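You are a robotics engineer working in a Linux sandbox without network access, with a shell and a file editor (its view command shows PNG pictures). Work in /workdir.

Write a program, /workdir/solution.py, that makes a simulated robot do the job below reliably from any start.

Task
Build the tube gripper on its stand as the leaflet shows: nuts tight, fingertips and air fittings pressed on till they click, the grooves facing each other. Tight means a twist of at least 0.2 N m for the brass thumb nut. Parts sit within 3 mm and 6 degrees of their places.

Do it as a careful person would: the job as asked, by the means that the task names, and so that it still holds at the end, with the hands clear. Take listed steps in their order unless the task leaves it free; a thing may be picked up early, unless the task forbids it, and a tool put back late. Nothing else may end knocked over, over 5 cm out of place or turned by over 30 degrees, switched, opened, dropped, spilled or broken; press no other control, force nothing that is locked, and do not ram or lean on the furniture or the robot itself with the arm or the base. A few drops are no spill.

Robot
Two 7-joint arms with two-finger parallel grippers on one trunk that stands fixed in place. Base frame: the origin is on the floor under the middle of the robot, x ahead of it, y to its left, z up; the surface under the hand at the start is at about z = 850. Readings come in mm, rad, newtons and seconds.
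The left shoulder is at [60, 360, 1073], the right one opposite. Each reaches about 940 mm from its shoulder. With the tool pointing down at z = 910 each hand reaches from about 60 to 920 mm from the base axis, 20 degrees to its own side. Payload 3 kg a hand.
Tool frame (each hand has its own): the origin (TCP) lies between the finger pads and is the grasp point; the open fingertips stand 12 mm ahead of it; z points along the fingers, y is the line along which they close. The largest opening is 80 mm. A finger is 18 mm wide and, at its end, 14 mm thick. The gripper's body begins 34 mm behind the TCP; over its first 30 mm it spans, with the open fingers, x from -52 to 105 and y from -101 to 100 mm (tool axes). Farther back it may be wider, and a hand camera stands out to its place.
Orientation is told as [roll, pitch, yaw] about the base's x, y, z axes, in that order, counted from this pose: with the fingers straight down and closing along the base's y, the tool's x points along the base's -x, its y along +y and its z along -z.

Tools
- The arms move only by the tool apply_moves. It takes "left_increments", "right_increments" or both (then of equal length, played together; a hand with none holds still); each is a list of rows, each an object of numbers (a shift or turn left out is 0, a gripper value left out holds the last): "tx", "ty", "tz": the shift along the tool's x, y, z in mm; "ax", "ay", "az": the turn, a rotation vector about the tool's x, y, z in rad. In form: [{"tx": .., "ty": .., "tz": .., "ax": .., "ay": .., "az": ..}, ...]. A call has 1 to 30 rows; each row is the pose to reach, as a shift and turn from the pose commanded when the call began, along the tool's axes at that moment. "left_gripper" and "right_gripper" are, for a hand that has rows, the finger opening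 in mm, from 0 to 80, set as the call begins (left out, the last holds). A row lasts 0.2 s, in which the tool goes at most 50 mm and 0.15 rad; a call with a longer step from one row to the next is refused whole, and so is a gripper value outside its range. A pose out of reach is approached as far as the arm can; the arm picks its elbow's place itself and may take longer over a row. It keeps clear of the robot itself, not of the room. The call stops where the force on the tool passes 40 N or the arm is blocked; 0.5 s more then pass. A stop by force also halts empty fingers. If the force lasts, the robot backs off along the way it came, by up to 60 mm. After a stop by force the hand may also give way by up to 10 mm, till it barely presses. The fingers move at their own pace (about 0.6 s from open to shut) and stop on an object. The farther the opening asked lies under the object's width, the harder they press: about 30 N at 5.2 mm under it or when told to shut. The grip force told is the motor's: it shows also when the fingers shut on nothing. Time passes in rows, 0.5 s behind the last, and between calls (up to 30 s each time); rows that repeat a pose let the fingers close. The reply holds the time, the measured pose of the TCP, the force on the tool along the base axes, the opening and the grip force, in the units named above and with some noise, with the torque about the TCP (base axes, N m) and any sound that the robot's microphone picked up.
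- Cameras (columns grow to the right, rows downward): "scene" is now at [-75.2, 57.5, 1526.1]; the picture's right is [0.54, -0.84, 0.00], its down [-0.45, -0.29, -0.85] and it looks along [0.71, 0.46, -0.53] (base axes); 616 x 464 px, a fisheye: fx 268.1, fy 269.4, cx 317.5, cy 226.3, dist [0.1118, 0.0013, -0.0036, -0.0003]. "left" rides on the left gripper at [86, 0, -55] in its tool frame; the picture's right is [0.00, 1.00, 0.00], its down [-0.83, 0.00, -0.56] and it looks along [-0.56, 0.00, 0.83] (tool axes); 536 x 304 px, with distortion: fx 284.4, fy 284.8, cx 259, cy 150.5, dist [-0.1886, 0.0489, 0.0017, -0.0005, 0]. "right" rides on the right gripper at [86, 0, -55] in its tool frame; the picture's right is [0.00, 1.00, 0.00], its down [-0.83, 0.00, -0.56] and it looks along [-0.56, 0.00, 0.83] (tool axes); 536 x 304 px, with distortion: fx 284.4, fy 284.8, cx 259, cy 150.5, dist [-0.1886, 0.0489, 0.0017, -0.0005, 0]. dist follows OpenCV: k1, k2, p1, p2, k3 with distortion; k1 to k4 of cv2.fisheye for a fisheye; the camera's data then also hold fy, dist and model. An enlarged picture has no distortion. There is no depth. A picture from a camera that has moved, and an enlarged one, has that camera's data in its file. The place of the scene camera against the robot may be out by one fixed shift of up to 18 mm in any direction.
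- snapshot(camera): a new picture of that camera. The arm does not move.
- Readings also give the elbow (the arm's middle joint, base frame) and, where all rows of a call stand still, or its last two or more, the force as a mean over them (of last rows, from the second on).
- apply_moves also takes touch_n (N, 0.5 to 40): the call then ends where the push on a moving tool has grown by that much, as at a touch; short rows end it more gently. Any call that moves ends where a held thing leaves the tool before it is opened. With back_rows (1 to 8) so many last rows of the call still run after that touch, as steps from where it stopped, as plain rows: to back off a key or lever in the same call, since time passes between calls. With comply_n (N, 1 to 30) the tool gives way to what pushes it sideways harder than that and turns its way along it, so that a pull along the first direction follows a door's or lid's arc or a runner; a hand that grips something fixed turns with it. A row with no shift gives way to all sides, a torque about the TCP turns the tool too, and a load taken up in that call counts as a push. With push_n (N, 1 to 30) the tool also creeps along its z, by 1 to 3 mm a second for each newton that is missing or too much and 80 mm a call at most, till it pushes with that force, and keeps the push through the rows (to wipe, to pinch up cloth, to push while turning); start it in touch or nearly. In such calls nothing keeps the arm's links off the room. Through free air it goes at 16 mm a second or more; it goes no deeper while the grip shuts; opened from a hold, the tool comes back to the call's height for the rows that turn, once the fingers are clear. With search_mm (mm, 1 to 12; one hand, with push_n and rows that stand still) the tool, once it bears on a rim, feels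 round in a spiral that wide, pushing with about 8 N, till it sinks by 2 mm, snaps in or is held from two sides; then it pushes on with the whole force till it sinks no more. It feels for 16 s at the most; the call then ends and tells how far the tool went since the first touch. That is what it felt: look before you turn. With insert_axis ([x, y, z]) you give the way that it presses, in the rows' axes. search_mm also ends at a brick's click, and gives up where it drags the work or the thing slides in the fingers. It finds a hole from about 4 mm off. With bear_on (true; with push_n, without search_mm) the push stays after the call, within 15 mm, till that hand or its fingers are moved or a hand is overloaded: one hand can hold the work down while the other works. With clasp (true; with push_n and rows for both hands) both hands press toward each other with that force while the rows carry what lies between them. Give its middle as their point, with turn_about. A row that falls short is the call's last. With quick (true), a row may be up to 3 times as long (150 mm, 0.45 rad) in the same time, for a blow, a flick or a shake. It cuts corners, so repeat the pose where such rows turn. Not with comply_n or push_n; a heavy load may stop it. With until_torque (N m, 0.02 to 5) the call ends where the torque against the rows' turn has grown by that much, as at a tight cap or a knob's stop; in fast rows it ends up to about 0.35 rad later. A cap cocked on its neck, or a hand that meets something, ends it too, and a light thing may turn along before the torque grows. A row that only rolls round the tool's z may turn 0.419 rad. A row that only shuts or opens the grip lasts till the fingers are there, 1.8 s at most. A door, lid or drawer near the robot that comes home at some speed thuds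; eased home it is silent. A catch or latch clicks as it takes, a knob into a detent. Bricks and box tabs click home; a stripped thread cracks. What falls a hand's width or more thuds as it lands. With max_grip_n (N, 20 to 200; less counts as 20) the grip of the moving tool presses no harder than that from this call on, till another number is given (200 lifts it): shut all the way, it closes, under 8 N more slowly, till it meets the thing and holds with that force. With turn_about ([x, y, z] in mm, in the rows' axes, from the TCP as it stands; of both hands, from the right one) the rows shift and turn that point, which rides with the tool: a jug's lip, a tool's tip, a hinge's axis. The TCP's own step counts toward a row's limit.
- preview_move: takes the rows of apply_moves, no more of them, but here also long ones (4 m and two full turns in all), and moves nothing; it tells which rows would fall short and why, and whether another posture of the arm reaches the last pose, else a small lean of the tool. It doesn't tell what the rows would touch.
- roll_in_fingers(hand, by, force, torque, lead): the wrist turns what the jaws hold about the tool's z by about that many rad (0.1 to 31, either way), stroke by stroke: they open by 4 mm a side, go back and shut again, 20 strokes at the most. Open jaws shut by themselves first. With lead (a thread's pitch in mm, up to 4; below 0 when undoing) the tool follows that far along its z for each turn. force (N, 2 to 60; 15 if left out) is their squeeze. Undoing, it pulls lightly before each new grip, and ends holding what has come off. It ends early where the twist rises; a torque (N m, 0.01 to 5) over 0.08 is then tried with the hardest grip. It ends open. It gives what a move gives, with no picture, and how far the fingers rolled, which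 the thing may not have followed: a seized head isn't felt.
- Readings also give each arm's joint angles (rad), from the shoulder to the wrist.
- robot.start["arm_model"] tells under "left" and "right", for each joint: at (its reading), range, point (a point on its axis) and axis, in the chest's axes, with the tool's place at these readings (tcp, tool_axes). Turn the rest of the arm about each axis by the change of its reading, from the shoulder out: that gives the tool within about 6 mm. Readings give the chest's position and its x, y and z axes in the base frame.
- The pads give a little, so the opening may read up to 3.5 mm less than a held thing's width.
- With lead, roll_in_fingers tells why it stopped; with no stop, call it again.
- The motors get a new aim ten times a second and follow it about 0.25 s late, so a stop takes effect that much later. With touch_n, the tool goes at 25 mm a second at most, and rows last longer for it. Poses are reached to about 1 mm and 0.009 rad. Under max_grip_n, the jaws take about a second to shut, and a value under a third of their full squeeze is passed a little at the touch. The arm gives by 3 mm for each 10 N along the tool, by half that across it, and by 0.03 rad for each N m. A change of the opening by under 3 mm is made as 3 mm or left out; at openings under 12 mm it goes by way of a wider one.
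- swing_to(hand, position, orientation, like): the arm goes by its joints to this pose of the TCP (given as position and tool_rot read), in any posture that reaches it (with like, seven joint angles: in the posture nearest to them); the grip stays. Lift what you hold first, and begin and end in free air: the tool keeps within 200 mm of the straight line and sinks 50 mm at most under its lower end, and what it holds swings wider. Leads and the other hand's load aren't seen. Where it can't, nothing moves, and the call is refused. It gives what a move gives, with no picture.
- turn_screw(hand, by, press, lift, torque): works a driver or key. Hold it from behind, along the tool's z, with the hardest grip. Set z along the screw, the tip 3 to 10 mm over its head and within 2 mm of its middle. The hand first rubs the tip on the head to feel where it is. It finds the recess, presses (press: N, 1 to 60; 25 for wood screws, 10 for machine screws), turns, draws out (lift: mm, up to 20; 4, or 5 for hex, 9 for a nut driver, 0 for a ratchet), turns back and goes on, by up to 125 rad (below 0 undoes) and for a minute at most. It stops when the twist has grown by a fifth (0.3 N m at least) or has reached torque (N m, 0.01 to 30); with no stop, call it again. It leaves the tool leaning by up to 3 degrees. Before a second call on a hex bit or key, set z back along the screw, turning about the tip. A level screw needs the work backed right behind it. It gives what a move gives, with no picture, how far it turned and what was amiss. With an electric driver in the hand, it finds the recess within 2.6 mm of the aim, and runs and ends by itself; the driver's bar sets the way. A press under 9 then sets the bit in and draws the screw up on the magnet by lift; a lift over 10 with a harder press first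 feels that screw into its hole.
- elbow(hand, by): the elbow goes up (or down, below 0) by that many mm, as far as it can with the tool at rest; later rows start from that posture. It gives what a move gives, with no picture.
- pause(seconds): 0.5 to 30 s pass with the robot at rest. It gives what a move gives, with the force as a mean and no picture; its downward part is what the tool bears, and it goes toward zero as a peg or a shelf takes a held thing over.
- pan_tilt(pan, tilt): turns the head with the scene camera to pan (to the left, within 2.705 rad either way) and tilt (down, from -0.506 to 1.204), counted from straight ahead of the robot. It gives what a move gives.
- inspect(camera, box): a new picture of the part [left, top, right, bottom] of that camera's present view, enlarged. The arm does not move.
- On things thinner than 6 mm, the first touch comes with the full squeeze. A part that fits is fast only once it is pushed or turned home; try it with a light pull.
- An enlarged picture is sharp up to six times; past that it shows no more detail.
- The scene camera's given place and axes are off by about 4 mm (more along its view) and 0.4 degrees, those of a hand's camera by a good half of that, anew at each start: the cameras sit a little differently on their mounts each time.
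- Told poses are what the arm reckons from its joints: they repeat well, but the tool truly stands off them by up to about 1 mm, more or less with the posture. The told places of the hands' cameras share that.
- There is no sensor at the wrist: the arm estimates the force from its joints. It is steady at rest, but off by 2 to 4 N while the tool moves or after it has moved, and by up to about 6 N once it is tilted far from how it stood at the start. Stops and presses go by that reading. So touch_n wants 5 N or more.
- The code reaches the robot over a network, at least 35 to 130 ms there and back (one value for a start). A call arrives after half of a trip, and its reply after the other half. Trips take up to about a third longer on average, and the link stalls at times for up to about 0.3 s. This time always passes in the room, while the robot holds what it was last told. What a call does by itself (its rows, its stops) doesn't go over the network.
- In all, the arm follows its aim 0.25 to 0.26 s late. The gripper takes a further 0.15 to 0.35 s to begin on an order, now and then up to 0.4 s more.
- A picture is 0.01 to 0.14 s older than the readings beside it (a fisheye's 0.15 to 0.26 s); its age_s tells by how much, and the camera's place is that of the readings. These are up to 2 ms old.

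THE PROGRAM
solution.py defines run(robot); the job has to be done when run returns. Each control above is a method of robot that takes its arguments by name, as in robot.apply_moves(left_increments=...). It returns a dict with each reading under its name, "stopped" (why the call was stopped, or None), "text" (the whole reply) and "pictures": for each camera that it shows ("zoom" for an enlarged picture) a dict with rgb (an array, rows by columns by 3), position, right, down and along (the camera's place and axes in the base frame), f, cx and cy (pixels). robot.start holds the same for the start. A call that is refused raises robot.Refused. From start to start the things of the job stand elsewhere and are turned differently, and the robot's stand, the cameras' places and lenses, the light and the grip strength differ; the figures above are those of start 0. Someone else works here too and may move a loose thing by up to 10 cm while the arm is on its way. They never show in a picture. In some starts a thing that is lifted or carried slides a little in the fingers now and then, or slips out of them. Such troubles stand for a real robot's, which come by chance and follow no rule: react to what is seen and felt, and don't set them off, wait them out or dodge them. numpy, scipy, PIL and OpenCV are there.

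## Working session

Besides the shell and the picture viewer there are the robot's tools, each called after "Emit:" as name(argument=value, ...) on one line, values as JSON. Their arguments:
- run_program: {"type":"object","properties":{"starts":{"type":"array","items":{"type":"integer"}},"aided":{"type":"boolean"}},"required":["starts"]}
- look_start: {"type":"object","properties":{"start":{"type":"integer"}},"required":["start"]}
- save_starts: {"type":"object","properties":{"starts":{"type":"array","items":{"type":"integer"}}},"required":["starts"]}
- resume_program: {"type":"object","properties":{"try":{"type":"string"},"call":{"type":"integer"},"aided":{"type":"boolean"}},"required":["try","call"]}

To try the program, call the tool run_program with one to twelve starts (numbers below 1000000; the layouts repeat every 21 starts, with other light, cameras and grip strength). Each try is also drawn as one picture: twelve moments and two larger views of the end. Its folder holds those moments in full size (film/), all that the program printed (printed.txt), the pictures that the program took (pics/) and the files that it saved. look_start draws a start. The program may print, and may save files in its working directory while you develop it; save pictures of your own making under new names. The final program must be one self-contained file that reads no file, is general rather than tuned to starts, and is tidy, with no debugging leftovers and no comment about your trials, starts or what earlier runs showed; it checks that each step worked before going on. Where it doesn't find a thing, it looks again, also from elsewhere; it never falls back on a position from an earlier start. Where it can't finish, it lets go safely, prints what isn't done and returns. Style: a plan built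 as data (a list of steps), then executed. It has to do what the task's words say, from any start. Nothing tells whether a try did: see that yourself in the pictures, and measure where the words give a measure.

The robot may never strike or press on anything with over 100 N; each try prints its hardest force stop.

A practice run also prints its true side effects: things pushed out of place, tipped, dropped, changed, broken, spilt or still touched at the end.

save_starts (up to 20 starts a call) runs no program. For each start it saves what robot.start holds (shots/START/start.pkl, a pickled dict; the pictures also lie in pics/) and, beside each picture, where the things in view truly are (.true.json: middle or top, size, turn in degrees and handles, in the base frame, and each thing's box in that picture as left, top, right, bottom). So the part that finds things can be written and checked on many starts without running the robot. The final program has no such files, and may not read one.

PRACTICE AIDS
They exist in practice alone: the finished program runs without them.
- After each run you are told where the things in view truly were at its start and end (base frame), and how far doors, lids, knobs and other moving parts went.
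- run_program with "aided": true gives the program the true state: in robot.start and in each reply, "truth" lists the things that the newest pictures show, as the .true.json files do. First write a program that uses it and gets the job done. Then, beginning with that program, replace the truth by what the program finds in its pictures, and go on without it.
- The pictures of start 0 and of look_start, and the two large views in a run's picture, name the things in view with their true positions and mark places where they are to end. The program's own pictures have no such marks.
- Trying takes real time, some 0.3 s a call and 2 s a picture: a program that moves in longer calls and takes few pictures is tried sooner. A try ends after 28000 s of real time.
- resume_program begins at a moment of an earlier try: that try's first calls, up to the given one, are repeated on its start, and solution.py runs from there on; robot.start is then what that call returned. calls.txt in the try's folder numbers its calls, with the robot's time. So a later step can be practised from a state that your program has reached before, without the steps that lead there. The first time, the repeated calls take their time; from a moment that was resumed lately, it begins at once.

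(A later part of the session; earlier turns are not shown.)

```bash
cd /workdir; cat src/25_stereo.py; cat src/70_scout.py
```

```text
# ---------------------------------------------------------------- depth from several pictures

def neighbours(points, among, reach):
    """How many of those points lie within reach of each of these."""
    return cKDTree(among).query_ball_point(points, reach, return_length=True)


def thinned(points, cell):
    """One of the points for each cell of that size."""
    return points[np.unique(np.round(points / cell), axis=0, return_index=True)[1]]


def cloud_of(views, near, far):
    """Points and colours on the edges seen in the first view, by a sweep of planes from near to far through all views."""
    main, others = views[0], views[1:]
    corners = np.float32([(0, 0), (1, 0), (1, 1), (0, 1)]) * main.size

    def detail(view):
        tone = np.log(np.float32(view.image) + 25)
        return tone - cv2.GaussianBlur(tone, (0, 0), 2.5)

    def energy(image):
        return cv2.transform(image * image, np.ones((1, 3)))

    own = detail(main)
    strength = cv2.blur(energy(own), (7, 7))
    rows, columns = np.nonzero(energy(own) > np.maximum(2e-3, 0.8 * strength))
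    base = max(norm(view.eye - main.eye) for view in others)
    nearness = np.arange(1 / far, 1 / near, 0.6 / (base * main.focal))
    costs = np.zeros((len(nearness), len(rows)), np.float32)
    for view in others:
        other = detail(view)
        for cost, depth in zip(costs, 1 / nearness):
            warp = cv2.getPerspectiveTransform(np.float32(corners), np.float32(view.pixels(main.eye + depth * main.rays(corners))))
            seen = cv2.warpPerspective(other, warp, tuple(main.size), flags=cv2.INTER_LINEAR | cv2.WARP_INVERSE_MAP)
            cost += np.minimum(cv2.blur(energy(seen - own), (7, 7))[rows, columns] / (strength[rows, columns] + 4e-4), 1) / len(others)
    best, index = np.clip(costs.argmin(0), 1, len(nearness) - 2), np.arange(len(rows))
    before, at, after = (costs[best + step, index] for step in (-1, 0, 1))
    costs[np.clip(best + np.arange(-3, 4)[:, None], 0, len(nearness) - 1), index] = 1
    sure = (at < 0.2) & (at < 0.5 * costs.min(0) - 0.02) & (at < before) & (at < after)
    level = best + 0.5 * (before - after) / np.maximum(before - 2 * at + after, 1e-6)
    points = main.eye + main.rays(np.column_stack([columns, rows])) / np.interp(level, np.arange(len(nearness)), nearness)[:, None]
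    sure &= main.shows(points) & (points[:, 2] > TABLE - 10)
    sure[sure] = neighbours(points[sure], points[sure], 5 / main.scale(points[sure])) >= 6
    high = sure & (points[:, 2] > TABLE + 80)
    crowded = neighbours(points[high], points[sure], 20 / main.scale(points[high])) >= 30
    sure[high] = crowded & (neighbours(points[high], thinned(points[sure], 5), 25) >= 6)
    return points[sure], main.image[rows[sure], columns[sure]]
# ---------------------------------------------------------------- getting about and looking

POSTS = (  # for a survey, on either side: the camera's x and y over the board, the hand's pitch, and the x and radius of each picture
    (-350, 520, -0.3, [(0, 500)]),
    (-350, 170, -0.3, [(0, 500)]),
    (-200, 110, 0.1, [(-130, 115), (90, 150)]),
    (-200, 320, 0.1, [(-130, 115), (90, 150)]),
    (-250, 205, 0.45, [(-290, 120)]),
)


class Stuck(Exception):
    """The job cannot go on."""


class Blocked(Stuck):
    """An arm did not get where it was sent."""


class Astray(Exception):
    """The part is not where it should be; the argument is where it was last."""


def on_board(pose):
    """The pose set level on the board."""
    return frame((*pose[:2, 3], BOARD), heading(pose[:2, 0]) * Z_AXIS)


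def check_hold(arm):
    if not arm.holding:
        raise Astray(arm.pose[:3, 3])


class Workplace:
    """The two arms and what they know of the bench; built is the stand with all that is on it, and work is its pose."""

    def __init__(self, robot):
        self.robot, self.terrain = robot, Terrain()
        self.arms = [Arm(robot, "left"), Arm(robot, "right")]
        self.board, self.work, self.built = None, None, STAND.shape
        self.scans, self.surveys, self.work_lost = [], 0, True

    @property
    def front(self):
        """The part of the bench between the robot and the board, where both arms reach well."""
        return put(self.board, (-205, 0, 0)) * (1, 0, 1)

    def free_spots(self, kind):
        return islice(self.terrain.free_spots(self.front, kind.shape.radius), 3)

    def park(self, arm):
        if not arm.at(arm.home, 30):
            self.cross(arm, arm.home)

    def travel(self, arm, target, load=NOTHING, jaws=None):
        """Bring the hand, with the load's points in it, down on the target, while the other arm keeps out of the way."""
        for other in self.arms:
            if other is not arm:
                self.park(other)
        self.cross(arm, target, load, jaws)

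    def cross(self, arm, target, load=NOTHING, jaws=None):
        """Go to the target directly or, failing that, by way of the arm's home or, with a load, of the front of the bench."""
        detour = from_reading(self.front + 100 * Z_AXIS, (0, 0, 0)) if len(load) else arm.home
        for attempt, stations in enumerate(([target], [detour, target], [detour, target])):
            if attempt == 2:
                self.draw_in(arm, load)
            if all(self.hop(arm, station, load, jaws) for station in stations):
                return
            say('by way of home')  # dev
        arm.misses += [target] * 3
        raise Blocked("found no clear way for the arm")

    def draw_in(self, arm, load):
        """Bring the hand a little nearer to its shoulder, where the arm has more play, rising as far as the things on the way demand."""
        poses = moved(arm.pose, np.outer((20, 40, 60), unit((arm.chain.shoulder - arm.pose[:3, 3]) * (1, 1, 0))))
        rise = max(-self.terrain.headroom(poses, arm.gap, ROOMY, load).min(), 0) * Z_AXIS
        say('HOP draw in', rise)  # dev
        arm.follow([moved(arm.pose, rise), moved(poses[-1], rise)], 10, touch_n=15)

    def hop(self, arm, target, load, jaws):
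        """Go up, across and down to the target; tells whether the hand got there."""
        arm.unlock()
        route = find_route(arm, self.terrain, arm.pose, target, load)
        if route is None:
            return False
        for leg, options in ((route[:1], {}), (route[1:], {}), (target[None], {"touch_n": 15})):
            stopped = None if len(leg) == 1 and arm.at(leg[0], 3) else arm.follow(leg, 25, jaws=jaws, **options)
            if len(load):
                check_hold(arm)
            wrist = arm.chain.wrist(arm.joints[None])[0] + (target - arm.pose)[:3, 3]
            if stopped or not arm.at(leg[-1], 8) or (len(leg) > 1 and self.terrain.above(wrist, 45) < 75):
                say('HOP', stopped, (arm.pose - leg[-1])[:3, 3], turn_of(inv(arm.pose) @ leg[-1]), arm.joints, arm.chain.solve(leg[-1:])[0][0])  # dev
                return False
        if jaws is not None and abs(arm.gap - jaws) > 2:
            arm.jaws(jaws)
        if target is arm.home:
            arm.swing(arm.home)
        return True

    def map_ground(self, built=None):
        """Make the terrain's ground of the board and the work, as it is built by now unless told otherwise."""
        self.terrain.build([thing for thing in ((BOARD_SHAPE, self.board), (built or self.built, self.work)) if thing[1] is not None])

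    def look(self, arm, point, radius):
        """A picture of a loose part, which the work may hide in places."""
        view = arm.look(point, radius)
        if self.work is not None:
            view.blinds += self.built.solids_at(self.work)
        return view

    def scan(self, arm, targets, base, lowest=0):
        """Map what is round each target (point, radius) from the hand's pose and two more, base mm off; gives each target's views."""
        post = arm.pose
        shots = [[arm.look(*target) for target in targets]]
        for way in (CAMERA[:3, 0], 0.8 * CAMERA[:3, 1]):
            shift = base * post[:3, :3] @ way
            within_reach = arm.chain.solve(moved(post, shift)[None])[1][0] >= 0
            arm.follow([moved(post, shift if within_reach else shift * (-1, -1, 0))])
            shots.append([arm.look(*target) for target in targets])
        for views in zip(*shots):
            height = views[0].eye[2] - TABLE
            points, colours = cloud_of(views, 0.45 * height, 3 * height)
            self.terrain.add(points[points[:, 2] > lowest], colours[points[:, 2] > lowest])
        return list(zip(*shots))

    def rescan(self, arm, spot, radius, base):
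        """Replace what is known of the low things round the spot."""
        old = len(self.terrain.points)
        views = self.scan(arm, [(spot, radius)], base)[0]
        points = self.terrain.points
        stale = (np.arange(len(points)) < old) & (points[:, 2] < TABLE + 80) & (norm(points[:, :2] - spot[:2], axis=1) < 1.5 * radius)
        stale[stale] = np.all([view.shows(points[stale]) for view in views], 0)
        self.terrain.forget(stale)
        self.scans.append(views)

    def prepare(self):
        for arm in self.arms:
            arm.swing(arm.home)
        for arm in self.arms:
            for turn in (0.5, -0.5, 0):
                if arm.calibrate():
                    break
                arm.follow([arm.home @ spin(Z_AXIS, turn)])
        self.board = self.spot_board()
        self.survey()
        self.find_work()

    def spot_board(self):
        """The kit's board, roughly, as the head's camera sees it."""
        for pan in (0.15, -0.15, 0.45):
            self.robot.pan_tilt(pan=pan, tilt=0.66)
            view = View(self.robot.inspect(camera="scene", box=[188, 126, 448, 326])["pictures"]["zoom"])
            grey = np.median(view.image, axis=(0, 1))
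            green = ndimage.binary_opening(coloured(view.image * grey.mean() / grey, "green"), iterations=2)
            labels = ndimage.label(ndimage.binary_dilation(green, iterations=14))[0] * green
            if green.any():
                patch = np.argwhere(labels == np.bincount(labels[green]).argmax())[:, ::-1]
                corners = cv2.boxPoints(cv2.minAreaRect(np.float32(view.on_level(patch, BOARD)[:, :2])))
                short, long = sorted(np.diff(corners[:3], axis=0), key=norm)
                say('board', corners.mean(0), norm(short), norm(long))  # dev
                if abs(norm(short) - 250) < 50 and abs(norm(long) - 620) < 60:
                    across = long * np.sign(long[1])
                    return frame((*corners.mean(0), BOARD), (heading(across) - np.pi / 2) * Z_AXIS)
        raise Stuck("did not find the kit's board")

    def survey(self):
        """Map the whole bench round the board, each time from somewhat other places."""
        self.terrain.forget(np.ones(len(self.terrain.points), bool))
        views, aside = [], (0, 70, -70)[self.surveys % 3]
        self.surveys += 1
        for (side, arm), (x, y, slant, sights) in product(zip((1, -1), self.arms), POSTS):
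            post = from_reading((0, 0, 0), (0, slant, 0))
            post[:3, 3] = put(self.board, (x, side * y + aside, 345)) - put(post, CAMERA[:3, 3])
            while strain(arm, post[None], self.terrain)[0] > 1 and post[0, 3] > 350:
                post[:3, 3] += 20 * unit(arm.home[:3, 3] - post[:3, 3])
            with suppress(Blocked):
                self.travel(arm, post, jaws=80)
                targets = [(put(self.board, (ahead, side * y, 0)), radius) for ahead, radius in sights]
                if slant < 0:
                    self.scan(arm, targets, 60, TABLE + 45)
                else:
                    views += [some[0] for some in self.scan(arm, targets, 60)]
        if not views:
            raise Stuck("could not look over the bench")
        self.scans = [views]
        for reaches in ((25, 18, 12, 8, 5, 3, 2), (12, 8, 5, 3, 2, 1.5)):
            guesses = [self.board, *moved(self.board, reaches[0] * circle(6))]
            self.board = best_fit(BOARD_SHAPE, guesses, views, slack=(20, 20, 0.01, 1e-4, 1e-4, 0.1), reaches=reaches).pose
        self.map_ground()
        say('survey', self.board[:3, 3], np.degrees(heading(self.board[:3, 0])), len(self.terrain.points))  # dev
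        keep('terrain', self)  # dev

    def points_on(self, shape, pose, within):
        """Which of the seen points lie on the shape at that pose."""
        near = norm(self.terrain.points - put(pose, shape.middle), axis=1) < shape.radius + within
        near[near] = depth_in(put(inv(pose), self.terrain.points[near]), shape.solids) > -within
        return near

    def merit(self, kind, fit):
        """How well the fit speaks for a loose part: less so if it cuts into the work, and not at all if it is a piece of the work."""
        if self.work is None:
            return fit.share * fit.hue
        pose, shape = inv(self.work) @ fit.pose, kind.shape
        core, edges = (depth_in(put(pose, points), self.built.solids).max() for points in ([shape.middle, kind.core], shape.edges[:, :3]))
        return fit.share * fit.hue * (0 if core > -3 else 0.8 if edges > 1.5 else 1)

    def likely_spots(self, kind):
        """Where the latest pictures seem to show a part of that kind, with the merit of each."""
        ranked, radius, points, loose = [], kind.shape.radius, self.terrain.points, self.terrain.loose()
        for spot in self.terrain.candidates(kind, (np.abs(put(inv(self.board), points)[:, :2]) < (400, 540)).all(1)):
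            ring = spot + 0.6 * radius * circle(4)
            scans = [[view for view in views if view.shows(ring).sum() > 2] for views in self.scans]
            if any(scans):
                views = [views for views in scans if views][-1][:3]
                fit = kind.recognise(views, spot, 0.7 * radius + 3, self.terrain.levels(spot, radius)[:2], False)
                middle = put(fit.pose, kind.shape.middle)
                about = loose & (norm(points[:, :2] - middle[:2], axis=1) < 1.3 * radius)
                alone = (self.points_on(kind.shape, fit.pose, 6)[about].sum() + 1) / (about.sum() + 1)
                off_board = norm(np.maximum(np.abs(put(inv(self.board), spot)[:2]) - (200, 400), 0))
                merit = self.merit(kind, fit)
                ranked.append((merit * (0.4 + 0.6 * alone) / (1 + off_board / 200), middle if merit > 0.45 else spot))
        say('likely', kind.name, [(round(float(m), 2), p[:2].round().tolist()) for m, p in sorted(ranked, key=lambda e: -e[0])[:4]])  # dev
        return ranked

    def approach(self, spot, radius, distance, margin):
        """Bring the nearest arm that can see the spot to its first viewpoint; gives that arm and its second viewpoint, or None."""
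        for farther, arm in product((1, 1.25, 1.5), sorted(self.arms, key=lambda arm: norm(arm.chain.shoulder - spot))):
            posts = viewpoints(arm, self.terrain, spot, radius, farther * distance, margin)
            if posts is not None:
                self.travel(arm, posts[0], jaws=80)
                return arm, posts[1]
        say('no viewpoints', spot)  # dev
        return None, None

    def remap(self, spot):
        """Map the surroundings of the spot anew."""
        arm = self.approach(spot, 25, 340, 45)[0]
        if arm is not None:
            self.rescan(arm, spot, 150, 45)

    def examine(self, kind, spot, centred=False):
        """Look closely at the spot from two sides and map it anew; the pose of the part of that kind there, or None."""
        shape, span = kind.shape, 0.3 * kind.shape.radius + 10
        arm, other_side = self.approach(spot, shape.radius, 175 + 1.3 * shape.radius, WIDE)
        if arm is None:
            return None
        views = [self.look(arm, spot, shape.radius + span)]
        self.rescan(arm, spot, shape.radius + 60, 25)
        self.travel(arm, other_side)
        views.append(self.look(arm, spot, shape.radius + span))
        floors = self.terrain.levels(spot, shape.radius)
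        fit = kind.recognise(views, spot, span, floors, True)
        show('examine ' + arm.side, kind, fit, views)  # dev
        merit, middle = self.merit(kind, fit), put(fit.pose, shape.middle)
        if 0.5 < merit < 0.72 and norm((middle - spot)[:2]) > span and not centred:
            return self.examine(kind, middle, True)
        if merit < 0.55 or fit.score < 1.2 * shape.radius:
            arm.misses.append(other_side)
            return None
        self.terrain.forget(self.points_on(shape, fit.pose, max(6, shape.radius / 7)))
        drop = min(floors - put(fit.pose, shape.corners)[:, 2].min(), key=abs)
        return moved(fit.pose, drop * (abs(drop) < 3.5) * Z_AXIS)

    def sightings(self, kind, hint):
        """Poses of loose parts of that kind: sought at the hint, then wherever pictures suggest one, then after a new survey."""
        def promise(merit, spot):
            off = np.inf if hint is None else norm(spot - hint)
            return merit * (1.5 if off < 150 else 1) + 0.4 * np.exp(-off / 60) - 0.5 * sum(norm(spot - other) < 15 for other in tried)

        tried = []
        for attempt, least in enumerate((0.1, 0.0, -0.5)):
            if attempt:
                self.survey()
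            for _ in range(5):
                options = [(1, hint)] if hint is not None and not tried else self.likely_spots(kind)
                merit, spot = max(options, key=lambda option: promise(*option), default=(-1, None))
                if spot is None or promise(merit, spot) < least:
                    break
                tried.append(spot)
                pose = self.examine(kind, spot)
                if pose is not None:
                    yield pose
                elif merit > 0.5:
                    self.remap(spot)
        raise Stuck(f"found no {kind.name} that a hand could take")

    def find_work(self):
        """Find the stand, with all that is on it; till then, what was known of it counts as seen points."""
        hint = put(self.board if self.work is None else self.work, self.built.middle * (0, 0, 1))
        if self.work is not None:
            points = put(self.work, self.built.points)
            self.terrain.add(points, np.full_like(points, 255))
        self.work = None
        self.map_ground()
        self.work, self.work_lost = on_board(next(self.sightings(replace(STAND, shape=self.built), hint))), False
        self.map_ground()
```

```bash
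cd /workdir; cat src/80_job.py
```

```text
# ---------------------------------------------------------------- handling the parts

TOUCH, HARDEST = 7.0, 33.0  # N
TWIST = 0.22  # N m
STROKE = 1.8  # rad by which the hand turns a nut between two grips


@dataclass(eq=False)
class Step:
    name: str
    kind: Kind
    place: np.ndarray  # in the stand's frame
    fix: str = ""  # "screw" or "press", if the part has to be made fast
    early_from: np.ndarray = None  # if given, the part that lies there is only brought into the open for now

    @property
    def early(self):
        return self.early_from is not None


class Job(Workplace):
    def __init__(self, robot):
        super().__init__(robot)
        self.slid_to = []  # where parts were meant to get to by sliding

    def early_steps(self):
        """Steps for the parts that seem to lie where the growing gripper may wall them in, or where they are in the hand's way."""
        steps = []
        for step in {step.kind.name: step for step in PLAN[1:]}.values():
            for merit, spot in self.likely_spots(step.kind):
                behind, aside, _ = spot - self.work[:3, 3]
                awkward = (abs(aside) < 190 and 20 < behind < 220) or self.in_the_way(step.kind, spot)
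                if merit > 0.4 and awkward and all(norm(spot - other.early_from) > 15 for other in steps):
                    steps.append(replace(step, name=f"{step.kind.name} into the open", early_from=spot))
        return steps

    def in_the_way(self, kind, middle):
        """Whether this is a sensor that stands right before the stand, where the hand may have to lean with an air fitting."""
        behind, aside, _ = middle - self.work[:3, 3]
        return kind is SENSOR and middle[2] > BOARD + 11 and abs(aside) < 70 and -170 < behind < -50

    def do(self, step):
        """Get a part to where the step wants it and make it fast, starting over whenever something turns out otherwise."""
        shape, hint = step.kind.shape, step.early_from
        for arm in self.arms:
            arm.clicked, arm.misses = False, []
        for _ in range(16):
            try:
                if self.work_lost:
                    self.find_work()
                pose = self.advance(step, hint)
                hint = put(pose, shape.middle)
                if self.arrived(step, pose):
                    return self.remap(hint) if step.early else self.finish(step)
            except Astray as astray:
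                say('ASTRAY', astray.args)  # dev
                hint = self.terrain.under(astray.args[0], shape.radius / 2)
            except Blocked:
                say('BLOCKED'); checkpoint(self, 'blocked')  # dev
                continue
        raise Stuck(f"could not fit the {step.kind.name}")

    def advance(self, step, hint):
        """Find a part for the step and bring it one move nearer to its place; gives its pose then."""
        kind, place = step.kind, self.work @ step.place
        if hint is not None and norm((hint - put(place, kind.shape.middle))[:2]) < 15 and self.check_seat(step):
            return self.work @ step.place
        for pose in self.sightings(kind, hint):
            if self.arrived(step, pose):
                return pose
            move = choose_move(self.arms, self.terrain, kind, pose, place, self.free_spots(kind), step.early)
            if move is not None:
                show_move(kind, move)  # dev
                return self.carry_out(step, move)
            say('NO MOVE'); checkpoint(self, 'nomove', step, pose)  # dev
            if np.isfinite(seat_costs(self.arms, self.terrain, kind, place).min()):
                for way in self.ways_out(kind, pose):
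                    with suppress(Blocked):
                        return self.slide(kind, pose, way)
            for spot in (put(pose, kind.shape.middle), place[:3, 3]):
                self.remap(spot)

    def ways_out(self, kind, pose):
        """Shifts along the ground for a part that no hand can take: first those not yet tried that lead to where one can."""
        def rank(way):
            tried = sum(norm(put(pose, kind.shape.middle) + way - goal) < 12 for goal in self.slid_to)
            return tried, np.isinf(take_costs(self.arms, self.terrain, kind, moved(pose, 1.5 * way)).min())

        return sorted(self.terrain.open_ways(put(pose, kind.shape.corners), 20 + kind.shape.radius / 2, self.front)[:6], key=rank)

    def arrived(self, step, pose):
        """Whether a part at this pose is in the step's place or, for an early step, where the finished gripper leaves it easy to take."""
        if not step.early:
            return self.seated(step, pose)
        self.map_ground(FINISHED)
        cost = (take_costs(self.arms, self.terrain, step.kind, pose) + step.kind.grasps[2]).min()
        self.map_ground()
        say('future cost', cost)  # dev
        return cost < 3 and not self.in_the_way(step.kind, put(pose, step.kind.shape.middle))

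    def finish(self, step):
        """Make the seated part fast, and count it as a piece of the work."""
        if step.fix == "screw":
            self.tighten(step)
        if step.fix == "press":
            self.press(step)
        self.built = self.built.joined(step.kind.shape, step.place)
        self.map_ground()

    def carry_out(self, step, move):
        """Make the move, or put the part back if it cannot be made; gives the part's pose then."""
        with suppress(Blocked):
            self.take(step.kind, move)
            if not move.final:
                return self.put_down(step.kind, move, move.target)
            if self.install(step, move):
                return self.work @ step.place
        say('PUT BACK', move.arm.holding)  # dev
        if not move.arm.holding:
            return move.source
        move.arm.misses.append(move.target @ move.grasp)
        return self.put_back(step.kind, move)

    def seated(self, step, pose):
        """Whether a part at this pose is in the step's place, made fast or not."""
        kind, off = step.kind, inv(self.work @ step.place) @ pose
        shift = put(off, kind.shape.middle) - kind.shape.middle
        turn = np.arccos(min(off[2, 2], 1)) if kind.round else norm(turn_of(off))
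        return norm(shift - np.clip(shift[2], 0, kind.proud) * Z_AXIS) < 2.5 and turn < 0.1

    def take(self, kind, move):
        """Look at the part once more from just above it, and grip it."""
        arm, shape, pose = move.arm, kind.shape, move.source
        tool, middle = pose @ move.grasp, put(pose, shape.middle)
        over = unit(Z_AXIS - tool[2, 1] * tool[:3, 1]) * max(put(pose, shape.corners)[:, 2].max() - tool[2, 3] + 20, 20)
        self.travel(arm, moved(tool, over), jaws=move.width + SPARE)
        views = [self.look(arm, middle, shape.radius + 8)]
        guesses = nudged(shape, pose, 3 * np.eye(3)[:2])
        fit = best_fit(shape, guesses, views, slack=(2, 2, 1.5, 0.01, 0.01, 0.1), reaches=FINE)
        show('pregrasp', kind, fit, views, pose)  # dev
        arm.misses.append(tool)
        if fit.share * fit.hue < 0.42:
            raise Astray(middle)
        tool = fit.pose @ move.grasp
        arm.settle(moved(tool, over))
        arm.follow([tool], 5, touch_n=TOUCH)
        miss = (inv(tool) @ arm.pose)[:3, 3]
        if norm(miss) < 2.5:
            arm.jaws(0)
        say('descent', arm.reading['stopped'], miss, 'gap', arm.gap, move.width)  # dev
        move.grasp = move.grasp @ frame(miss * (1, 0, 1))
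        if not arm.holding or abs(arm.gap - move.width) > 4:
            self.let_go(kind, move)
            raise Astray(middle)
        arm.misses.pop()

    def check_grasp(self, kind, move):
        """Correct the grasp to how the camera shows the part in the hand now."""
        check_hold(move.arm)
        tool, shape = move.arm.pose, kind.shape
        pose = tool @ inv(move.grasp)
        views = [self.look(move.arm, put(pose, shape.middle), shape.radius + 5)]
        _, y, z = tool[:3, :3].T
        firm = moved(pose, np.outer((-1.5, 0, 1.5, 3), z))
        slipped = [*moved(pose, np.outer((-3, 4.5, 6, 7.5, 9, 10.5), z)), *nudged(shape, pose, turns=[0.08 * y, 0.16 * y])]
        options = dict(slack=(0.6, 1, 0.8, 0.02, 0.035, 0.02), axes=tool[:3, :3], reaches=FINE[1:])
        fit, other = (best_fit(shape, guesses, views, **options) for guesses in (firm, slipped))
        if other.share > fit.share + 0.08:
            fit = other
        show('in hand', kind, fit, views, pose)  # dev
        if fit.sure:
            move.grasp = inv(fit.pose) @ tool

    def put_down(self, kind, move, pose):
        """Set the part down at that pose and let go; gives its pose then."""
        self.travel(move.arm, moved(pose @ move.grasp, 15 * Z_AXIS), put(inv(move.grasp), kind.shape.points))
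        self.check_grasp(kind, move)
        move.arm.follow([pose @ move.grasp], 3, touch_n=TOUCH)
        return self.let_go(kind, move)

    def put_back(self, kind, move):
        """Set the part down where it was taken or, failing that, on a free spot; gives its pose then."""
        poses = np.concatenate([kind.resting(round_the_clock(8) @ move.source, spot) for spot in self.free_spots(kind)] + [move.source[None]])
        tools = poses @ move.grasp
        costs = strain(move.arm, tools, self.terrain) + np.maximum(-self.terrain.headroom(tools, move.width, TIGHT), 0)
        for pose in (move.source, *poses[np.argsort(costs)[:4]]):
            with suppress(Blocked):
                return self.put_down(kind, move, pose)
        raise Stuck(f"could not put the {kind.name} down")

    def let_go(self, kind, move):
        """Open the hand and lift it clear; gives the part's pose."""
        arm = move.arm
        pose = arm.pose @ inv(move.grasp)
        arm.jaws(move.width + SPARE)
        arm.lift(max(put(pose, kind.shape.corners)[:, 2].max() - arm.pose[2, 3], 0) + 25)
        return pose

    def hover(self, kind, pose, spot, way, gap):
        """Bring the fingertips, gap apart, over a spot at the part, from which they can go on along the way; gives the arm and its pose there."""
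        choice = choose_touch(self.arms, self.terrain, spot, pose[:3, 2], way)
        if choice is None:
            raise Blocked(f"could not get at the {kind.name}")
        arm, tool = choice
        self.travel(arm, moved(tool, ((kind.top(pose) - spot)[2] + 12) * Z_AXIS), jaws=gap)
        return arm, tool

    def touch(self, kind, pose, way, gap):
        """Put the fingertips, gap apart, on top of the part, so that they can follow it along the way; gives the arm."""
        arm, tool = self.hover(kind, pose, kind.top(pose), way, gap)
        arm.settle(moved(tool, 6 * Z_AXIS))
        felt = arm.follow([moved(tool, -(kind.proud + 7) * Z_AXIS)], 2, touch_n=TOUCH)
        say('touch', arm.side, felt, (arm.pose - tool)[:3, 3], 'slant', np.degrees(np.arccos(min(1, -tool[2, 2]))), 'heading', np.degrees(heading(-tool[:3, 0])), arm.push)  # dev
        if not felt or arm.pose[2, 3] > tool[2, 3] + 4:
            arm.misses.append(tool)
            arm.lift(30)
            raise Astray(put(pose, kind.shape.middle))
        return arm

    def slide(self, kind, pose, way):
        """Slide a part that no hand can take along the way, a small one under the fingertips and a large one before them; gives its pose then."""
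        if kind.shape.radius < 25:
            arm = self.touch(kind, pose, way, 7)
            arm.follow([moved(arm.pose, way)], 3, push_n=TOUCH)
        else:
            arm, tool = self.hover(kind, pose, kind.behind(pose, way), way, 0)
            arm.follow([tool, moved(tool, way), moved(tool, 0.9 * way)], 4, touch_n=2 * TOUCH)
        say('dragged', way, arm.reading['stopped'])  # dev
        self.slid_to.append(put(pose, kind.shape.middle) + way)
        arm.lift(kind.shape.radius / 2 + 20)
        return moved(pose, 0.7 * way)

    def sight_work(self, view):
        """Correct the pose of the work from this view; tells whether it is about where it was."""
        guesses = nudged(self.built, on_board(self.work), 2 * np.eye(3)[:2])
        fit = best_fit(self.built, guesses, [view], slack=(2, 2, 0.6, 0.001, 0.001, 0.02), reaches=FINE[:-1])
        show('work', replace(STAND, shape=self.built), fit, [view], self.work)  # dev
        if fit.sure:
            self.work = fit.pose
            self.map_ground()
        return fit.sure

    def install(self, step, move):
        """Set the held part in its place and let go; tells whether it went in, and still holds it if not."""
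        kind, arm = step.kind, move.arm
        place = inv(self.work) @ move.target
        for _ in range(3):
            home = self.line_up(kind, move, place)
            if home is None:
                return False
            checkpoint(self, 'over', step, move, None, home)  # dev
            if self.lower(kind, arm, home):
                self.let_go(kind, move)
                if step.fix == "press" or self.shows_seated(step, arm):
                    return True
                raise Astray(put(move.target, kind.shape.middle))
        return False

    def line_up(self, kind, move, place):
        """Sight the work past the held part and bring the part over its place; gives the hand's pose with the part home, if it can take it."""
        arm, shape, held = move.arm, kind.shape, inv(move.grasp)
        load, target = put(held, shape.points), self.work @ place
        aside = 0.8 * shape.radius * np.sign(put(held, shape.middle)[1] + 1e-3) * Y_AXIS
        posts = moved(target @ move.grasp @ frame(np.outer((1, -1, 0), aside)), (kind.entry + 10) * Z_AXIS)
        beside = posts[np.isinf(strain(arm, posts, self.terrain)).argmin()]
        beside[2, 3] -= min(self.terrain.headroom(beside[None], move.width, ROOMY, load)[0], 0)
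        self.travel(arm, beside, load)
        view = arm.look(put(target, kind.entry * Z_AXIS), max(45, shape.radius))
        view.blinds += shape.solids_at(arm.pose @ held)
        if not self.sight_work(view):
            self.work_lost = True
            return None
        arm.follow([moved(self.work @ place @ move.grasp, (arm.pose - target @ move.grasp)[2, 3] * Z_AXIS)], 15)
        self.check_grasp(kind, move)
        home = self.work @ place @ move.grasp
        say('room', self.terrain.headroom(moved(home, 2.5 * circle(8)), move.width, 0).max())  # dev
        if self.terrain.headroom(moved(home, 2.5 * circle(8)), move.width, 0).max() < -kind.proud - 3:
            return None
        arm.settle(moved(home, (kind.entry + 3) * Z_AXIS))
        return home

    def lower(self, kind, arm, home):
        """Lower the hand towards home, feeling round if the part rests on a rim; tells whether it went in."""
        def is_in():
            check_hold(arm)
            return arm.pose[2, 3] - home[2, 3] < max(kind.proud + 2.5, 4.5)

        arm.follow([moved(home, -2 * Z_AXIS)], 2, touch_n=TOUCH)
        say('lower', arm.reading['stopped'], (arm.pose - home)[:3, 3], arm.reading[arm.side + '_wrist_force'])  # dev
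        if not is_in():
            arm.rows([np.eye(4)] * 3, push_n=11, search_mm=4, insert_axis=(-arm.pose[2, :3]).tolist())
            say('search', (arm.pose - home)[:3, 3], arm.reading['text'].split(']')[-1].replace('\n', ' | ')[:250])  # dev
        return is_in()

    def shows_seated(self, step, arm):
        """Whether the arm's camera shows a part in the step's place."""
        kind, shape = step.kind, step.kind.shape
        seat = moved(step.place, kind.proud * Z_AXIS)
        view = arm.look(put(self.work @ seat, shape.middle), max(45, shape.radius + 10))
        pads, view.blinds = view.blinds, view.blinds + shape.solids_at(self.work @ seat)
        self.sight_work(view)
        view.blinds, seat = pads + self.built.solids_at(self.work), self.work @ seat
        guesses = nudged(shape, seat, [2 * Z_AXIS, 4 * Z_AXIS])
        fit = best_fit(shape, guesses, [view], slack=(0.3, 0.3, 2, 0.03, 0.03, 0.03), reaches=FINE[1:])
        show('seat', step.kind, fit, [view], self.work @ step.place)  # dev
        return fit.sure and self.seated(step, fit.pose)

    def check_seat(self, step):
        """Whether a look from either of two sides shows a part in the step's place."""
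        shape = step.kind.shape
        arm, other_side = self.approach(put(self.work @ step.place, shape.middle), shape.radius, 175 + 1.3 * shape.radius, WIDE)
        if arm is None:
            return False
        if self.shows_seated(step, arm):
            return True
        self.travel(arm, other_side)
        return self.shows_seated(step, arm)

    def press(self, step):
        """Push the part home under the shut fingertips, harder and harder, till it clicks."""
        kind = step.kind
        for _ in range(3):
            if any(arm.clicked for arm in self.arms):
                return
            arm = self.touch(kind, moved(self.work @ step.place, kind.proud * Z_AXIS), -kind.proud * Z_AXIS, 0)
            arm.misses.append(arm.pose)
            top = arm.pose  # dev
            for _ in range(14):
                if arm.clicked or arm.push > HARDEST or arm.rows([frame(-2 * arm.pose[2, :3])] * 3):
                    break
                say('push', (arm.pose - top)[:3, 3], arm.reading[arm.side + '_wrist_force'], arm.reading.get('heard'))  # dev
            arm.lift(45)
        if not any(arm.clicked for arm in self.arms) and not self.check_seat(step):
            raise Astray(put(self.work @ step.place, kind.shape.middle))

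    def tighten(self, step):
        """Turn the nut down, in strokes that keep the hand clear of the finger, till it sinks no more and stands the twist."""
        shape, place = step.kind.shape, self.work @ step.place
        starts = place @ frame(20 * Z_AXIS) @ round_the_clock(2) @ spin(Y_AXIS, np.pi) @ spin(Z_AXIS, -STROKE / 2)
        sweep = spin(Z_AXIS, np.linspace(0, STROKE, 7))
        arm, start = min(product(self.arms, starts), key=lambda option: strain(option[0], option[1] @ sweep, self.terrain).max()
                         + 5 * (self.terrain.headroom(option[1] @ sweep, 25, TIGHT).min() < 0) + norm(option[0].pose - option[1]) / 200)
        self.travel(arm, moved(start, 25 * Z_AXIS), jaws=34)
        arm.follow([start], 4, touch_n=TOUCH)
        pose = moved(place, step.kind.proud * Z_AXIS)
        for count in range(12):
            arm.settle(start)
            views = [arm.look(put(pose, shape.middle), 22)]
            guesses = nudged(shape, pose, [1.5 * Z_AXIS] + [4 * Z_AXIS] * (count == 0))
            fit = best_fit(shape, guesses, views, slack=(0.02, 1, 2, 0.01, 0.01, 0.01), axes=start[:3, :3], reaches=FINE[1:])
            show('nut', step.kind, fit, views, pose)  # dev
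            if not fit.sure:
                break
            sunk, pose = pose[2, 3] - fit.pose[2, 3], fit.pose
            down = count > 0 and sunk < 0.45 and pose[2, 3] - place[2, 3] < 2.5
            if down and any(self.stroke(arm, pace=0.1, until_torque=TWIST) for _ in range(4)):
                return arm.lift(30)
            for _ in range(4):
                self.stroke(arm)
        arm.misses.append(start)
        arm.lift(30)
        raise Astray(put(place, shape.middle))

    def stroke(self, arm, **options):
        """Grip the nut, turn it, let go and turn back; tells whether the turn was stopped."""
        start = arm.pose
        arm.jaws(0)
        stopped = arm.roll(STROKE, **options)
        if options: say('proof', stopped, turn_of(inv(start) @ arm.pose)[2])  # dev
        arm.jaws(34)
        arm.roll(turn_of(inv(arm.pose) @ start)[2])
        return stopped

    def clear_off(self):
        """Set down whatever a hand still holds, and bring both hands home."""
        for arm in self.arms:
            with suppress(Stuck, self.robot.Refused):
                if arm.holding:
                    arm.follow([moved(arm.pose, (TABLE - arm.pose[2, 3]) * Z_AXIS)], 5, touch_n=TOUCH)
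                    arm.jaws(arm.gap + SPARE)
                self.park(arm)


def on_body(x, y, z, turn=0):
    """A place told in the body's frame, in the frame of the stand."""
    return frame((x, y - 3.5, z + 16.5), turn * Z_AXIS)


PLAN = [
    Step("body on the stand", BODY, on_body(0, 0, 0)),
    Step("right finger", FINGER_KIND, on_body(11, 16, 46.8)),
    Step("left finger", FINGER_KIND, on_body(-11, 16, 46.8, np.pi)),
    Step("right thumb nut", NUT, on_body(58, 16, 56), "screw"),
    Step("left thumb nut", NUT, on_body(-58, 16, 56), "screw"),
    Step("right fingertip", TIP, on_body(13.1, 16, 89), "press"),
    Step("left fingertip", TIP, on_body(-13.1, 16, 89, np.pi), "press"),
    Step("right air fitting", FITTING, on_body(18, -26, 9), "press"),
    Step("left air fitting", FITTING, on_body(-18, -26, 9), "press"),
    Step("right jaw sensor", SENSOR, on_body(54, -26, 4)),
    Step("left jaw sensor", SENSOR, on_body(-54, -26, 4)),
]
FINISHED = reduce(lambda shape, step: shape.joined(step.kind.shape, step.place), PLAN, STAND.shape)


def run(robot):
    robot = Counted(robot)  # dev
    job, left = Job(robot), list(PLAN)
    try:
        job.prepare()
        left = job.early_steps() + left
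        while left:
            checkpoint(job, 'step', len(PLAN) - len(left))  # dev
            say('=====', left[0].name)  # dev
            try:
                job.do(left[0])
            except Stuck:
                say('FAILED', left[0].name)  # dev
                if not left[0].early:
                    raise
                job.clear_off()
            left.pop(0)
    except (Stuck, robot.Refused) as trouble:
        print("Stopped:", trouble)
        checkpoint(job, 'stuck'); keep('stuck', job)  # dev
    job.clear_off()
    print("Not done: " + ", ".join(step.name for step in left) if left else "The gripper is built.")
```

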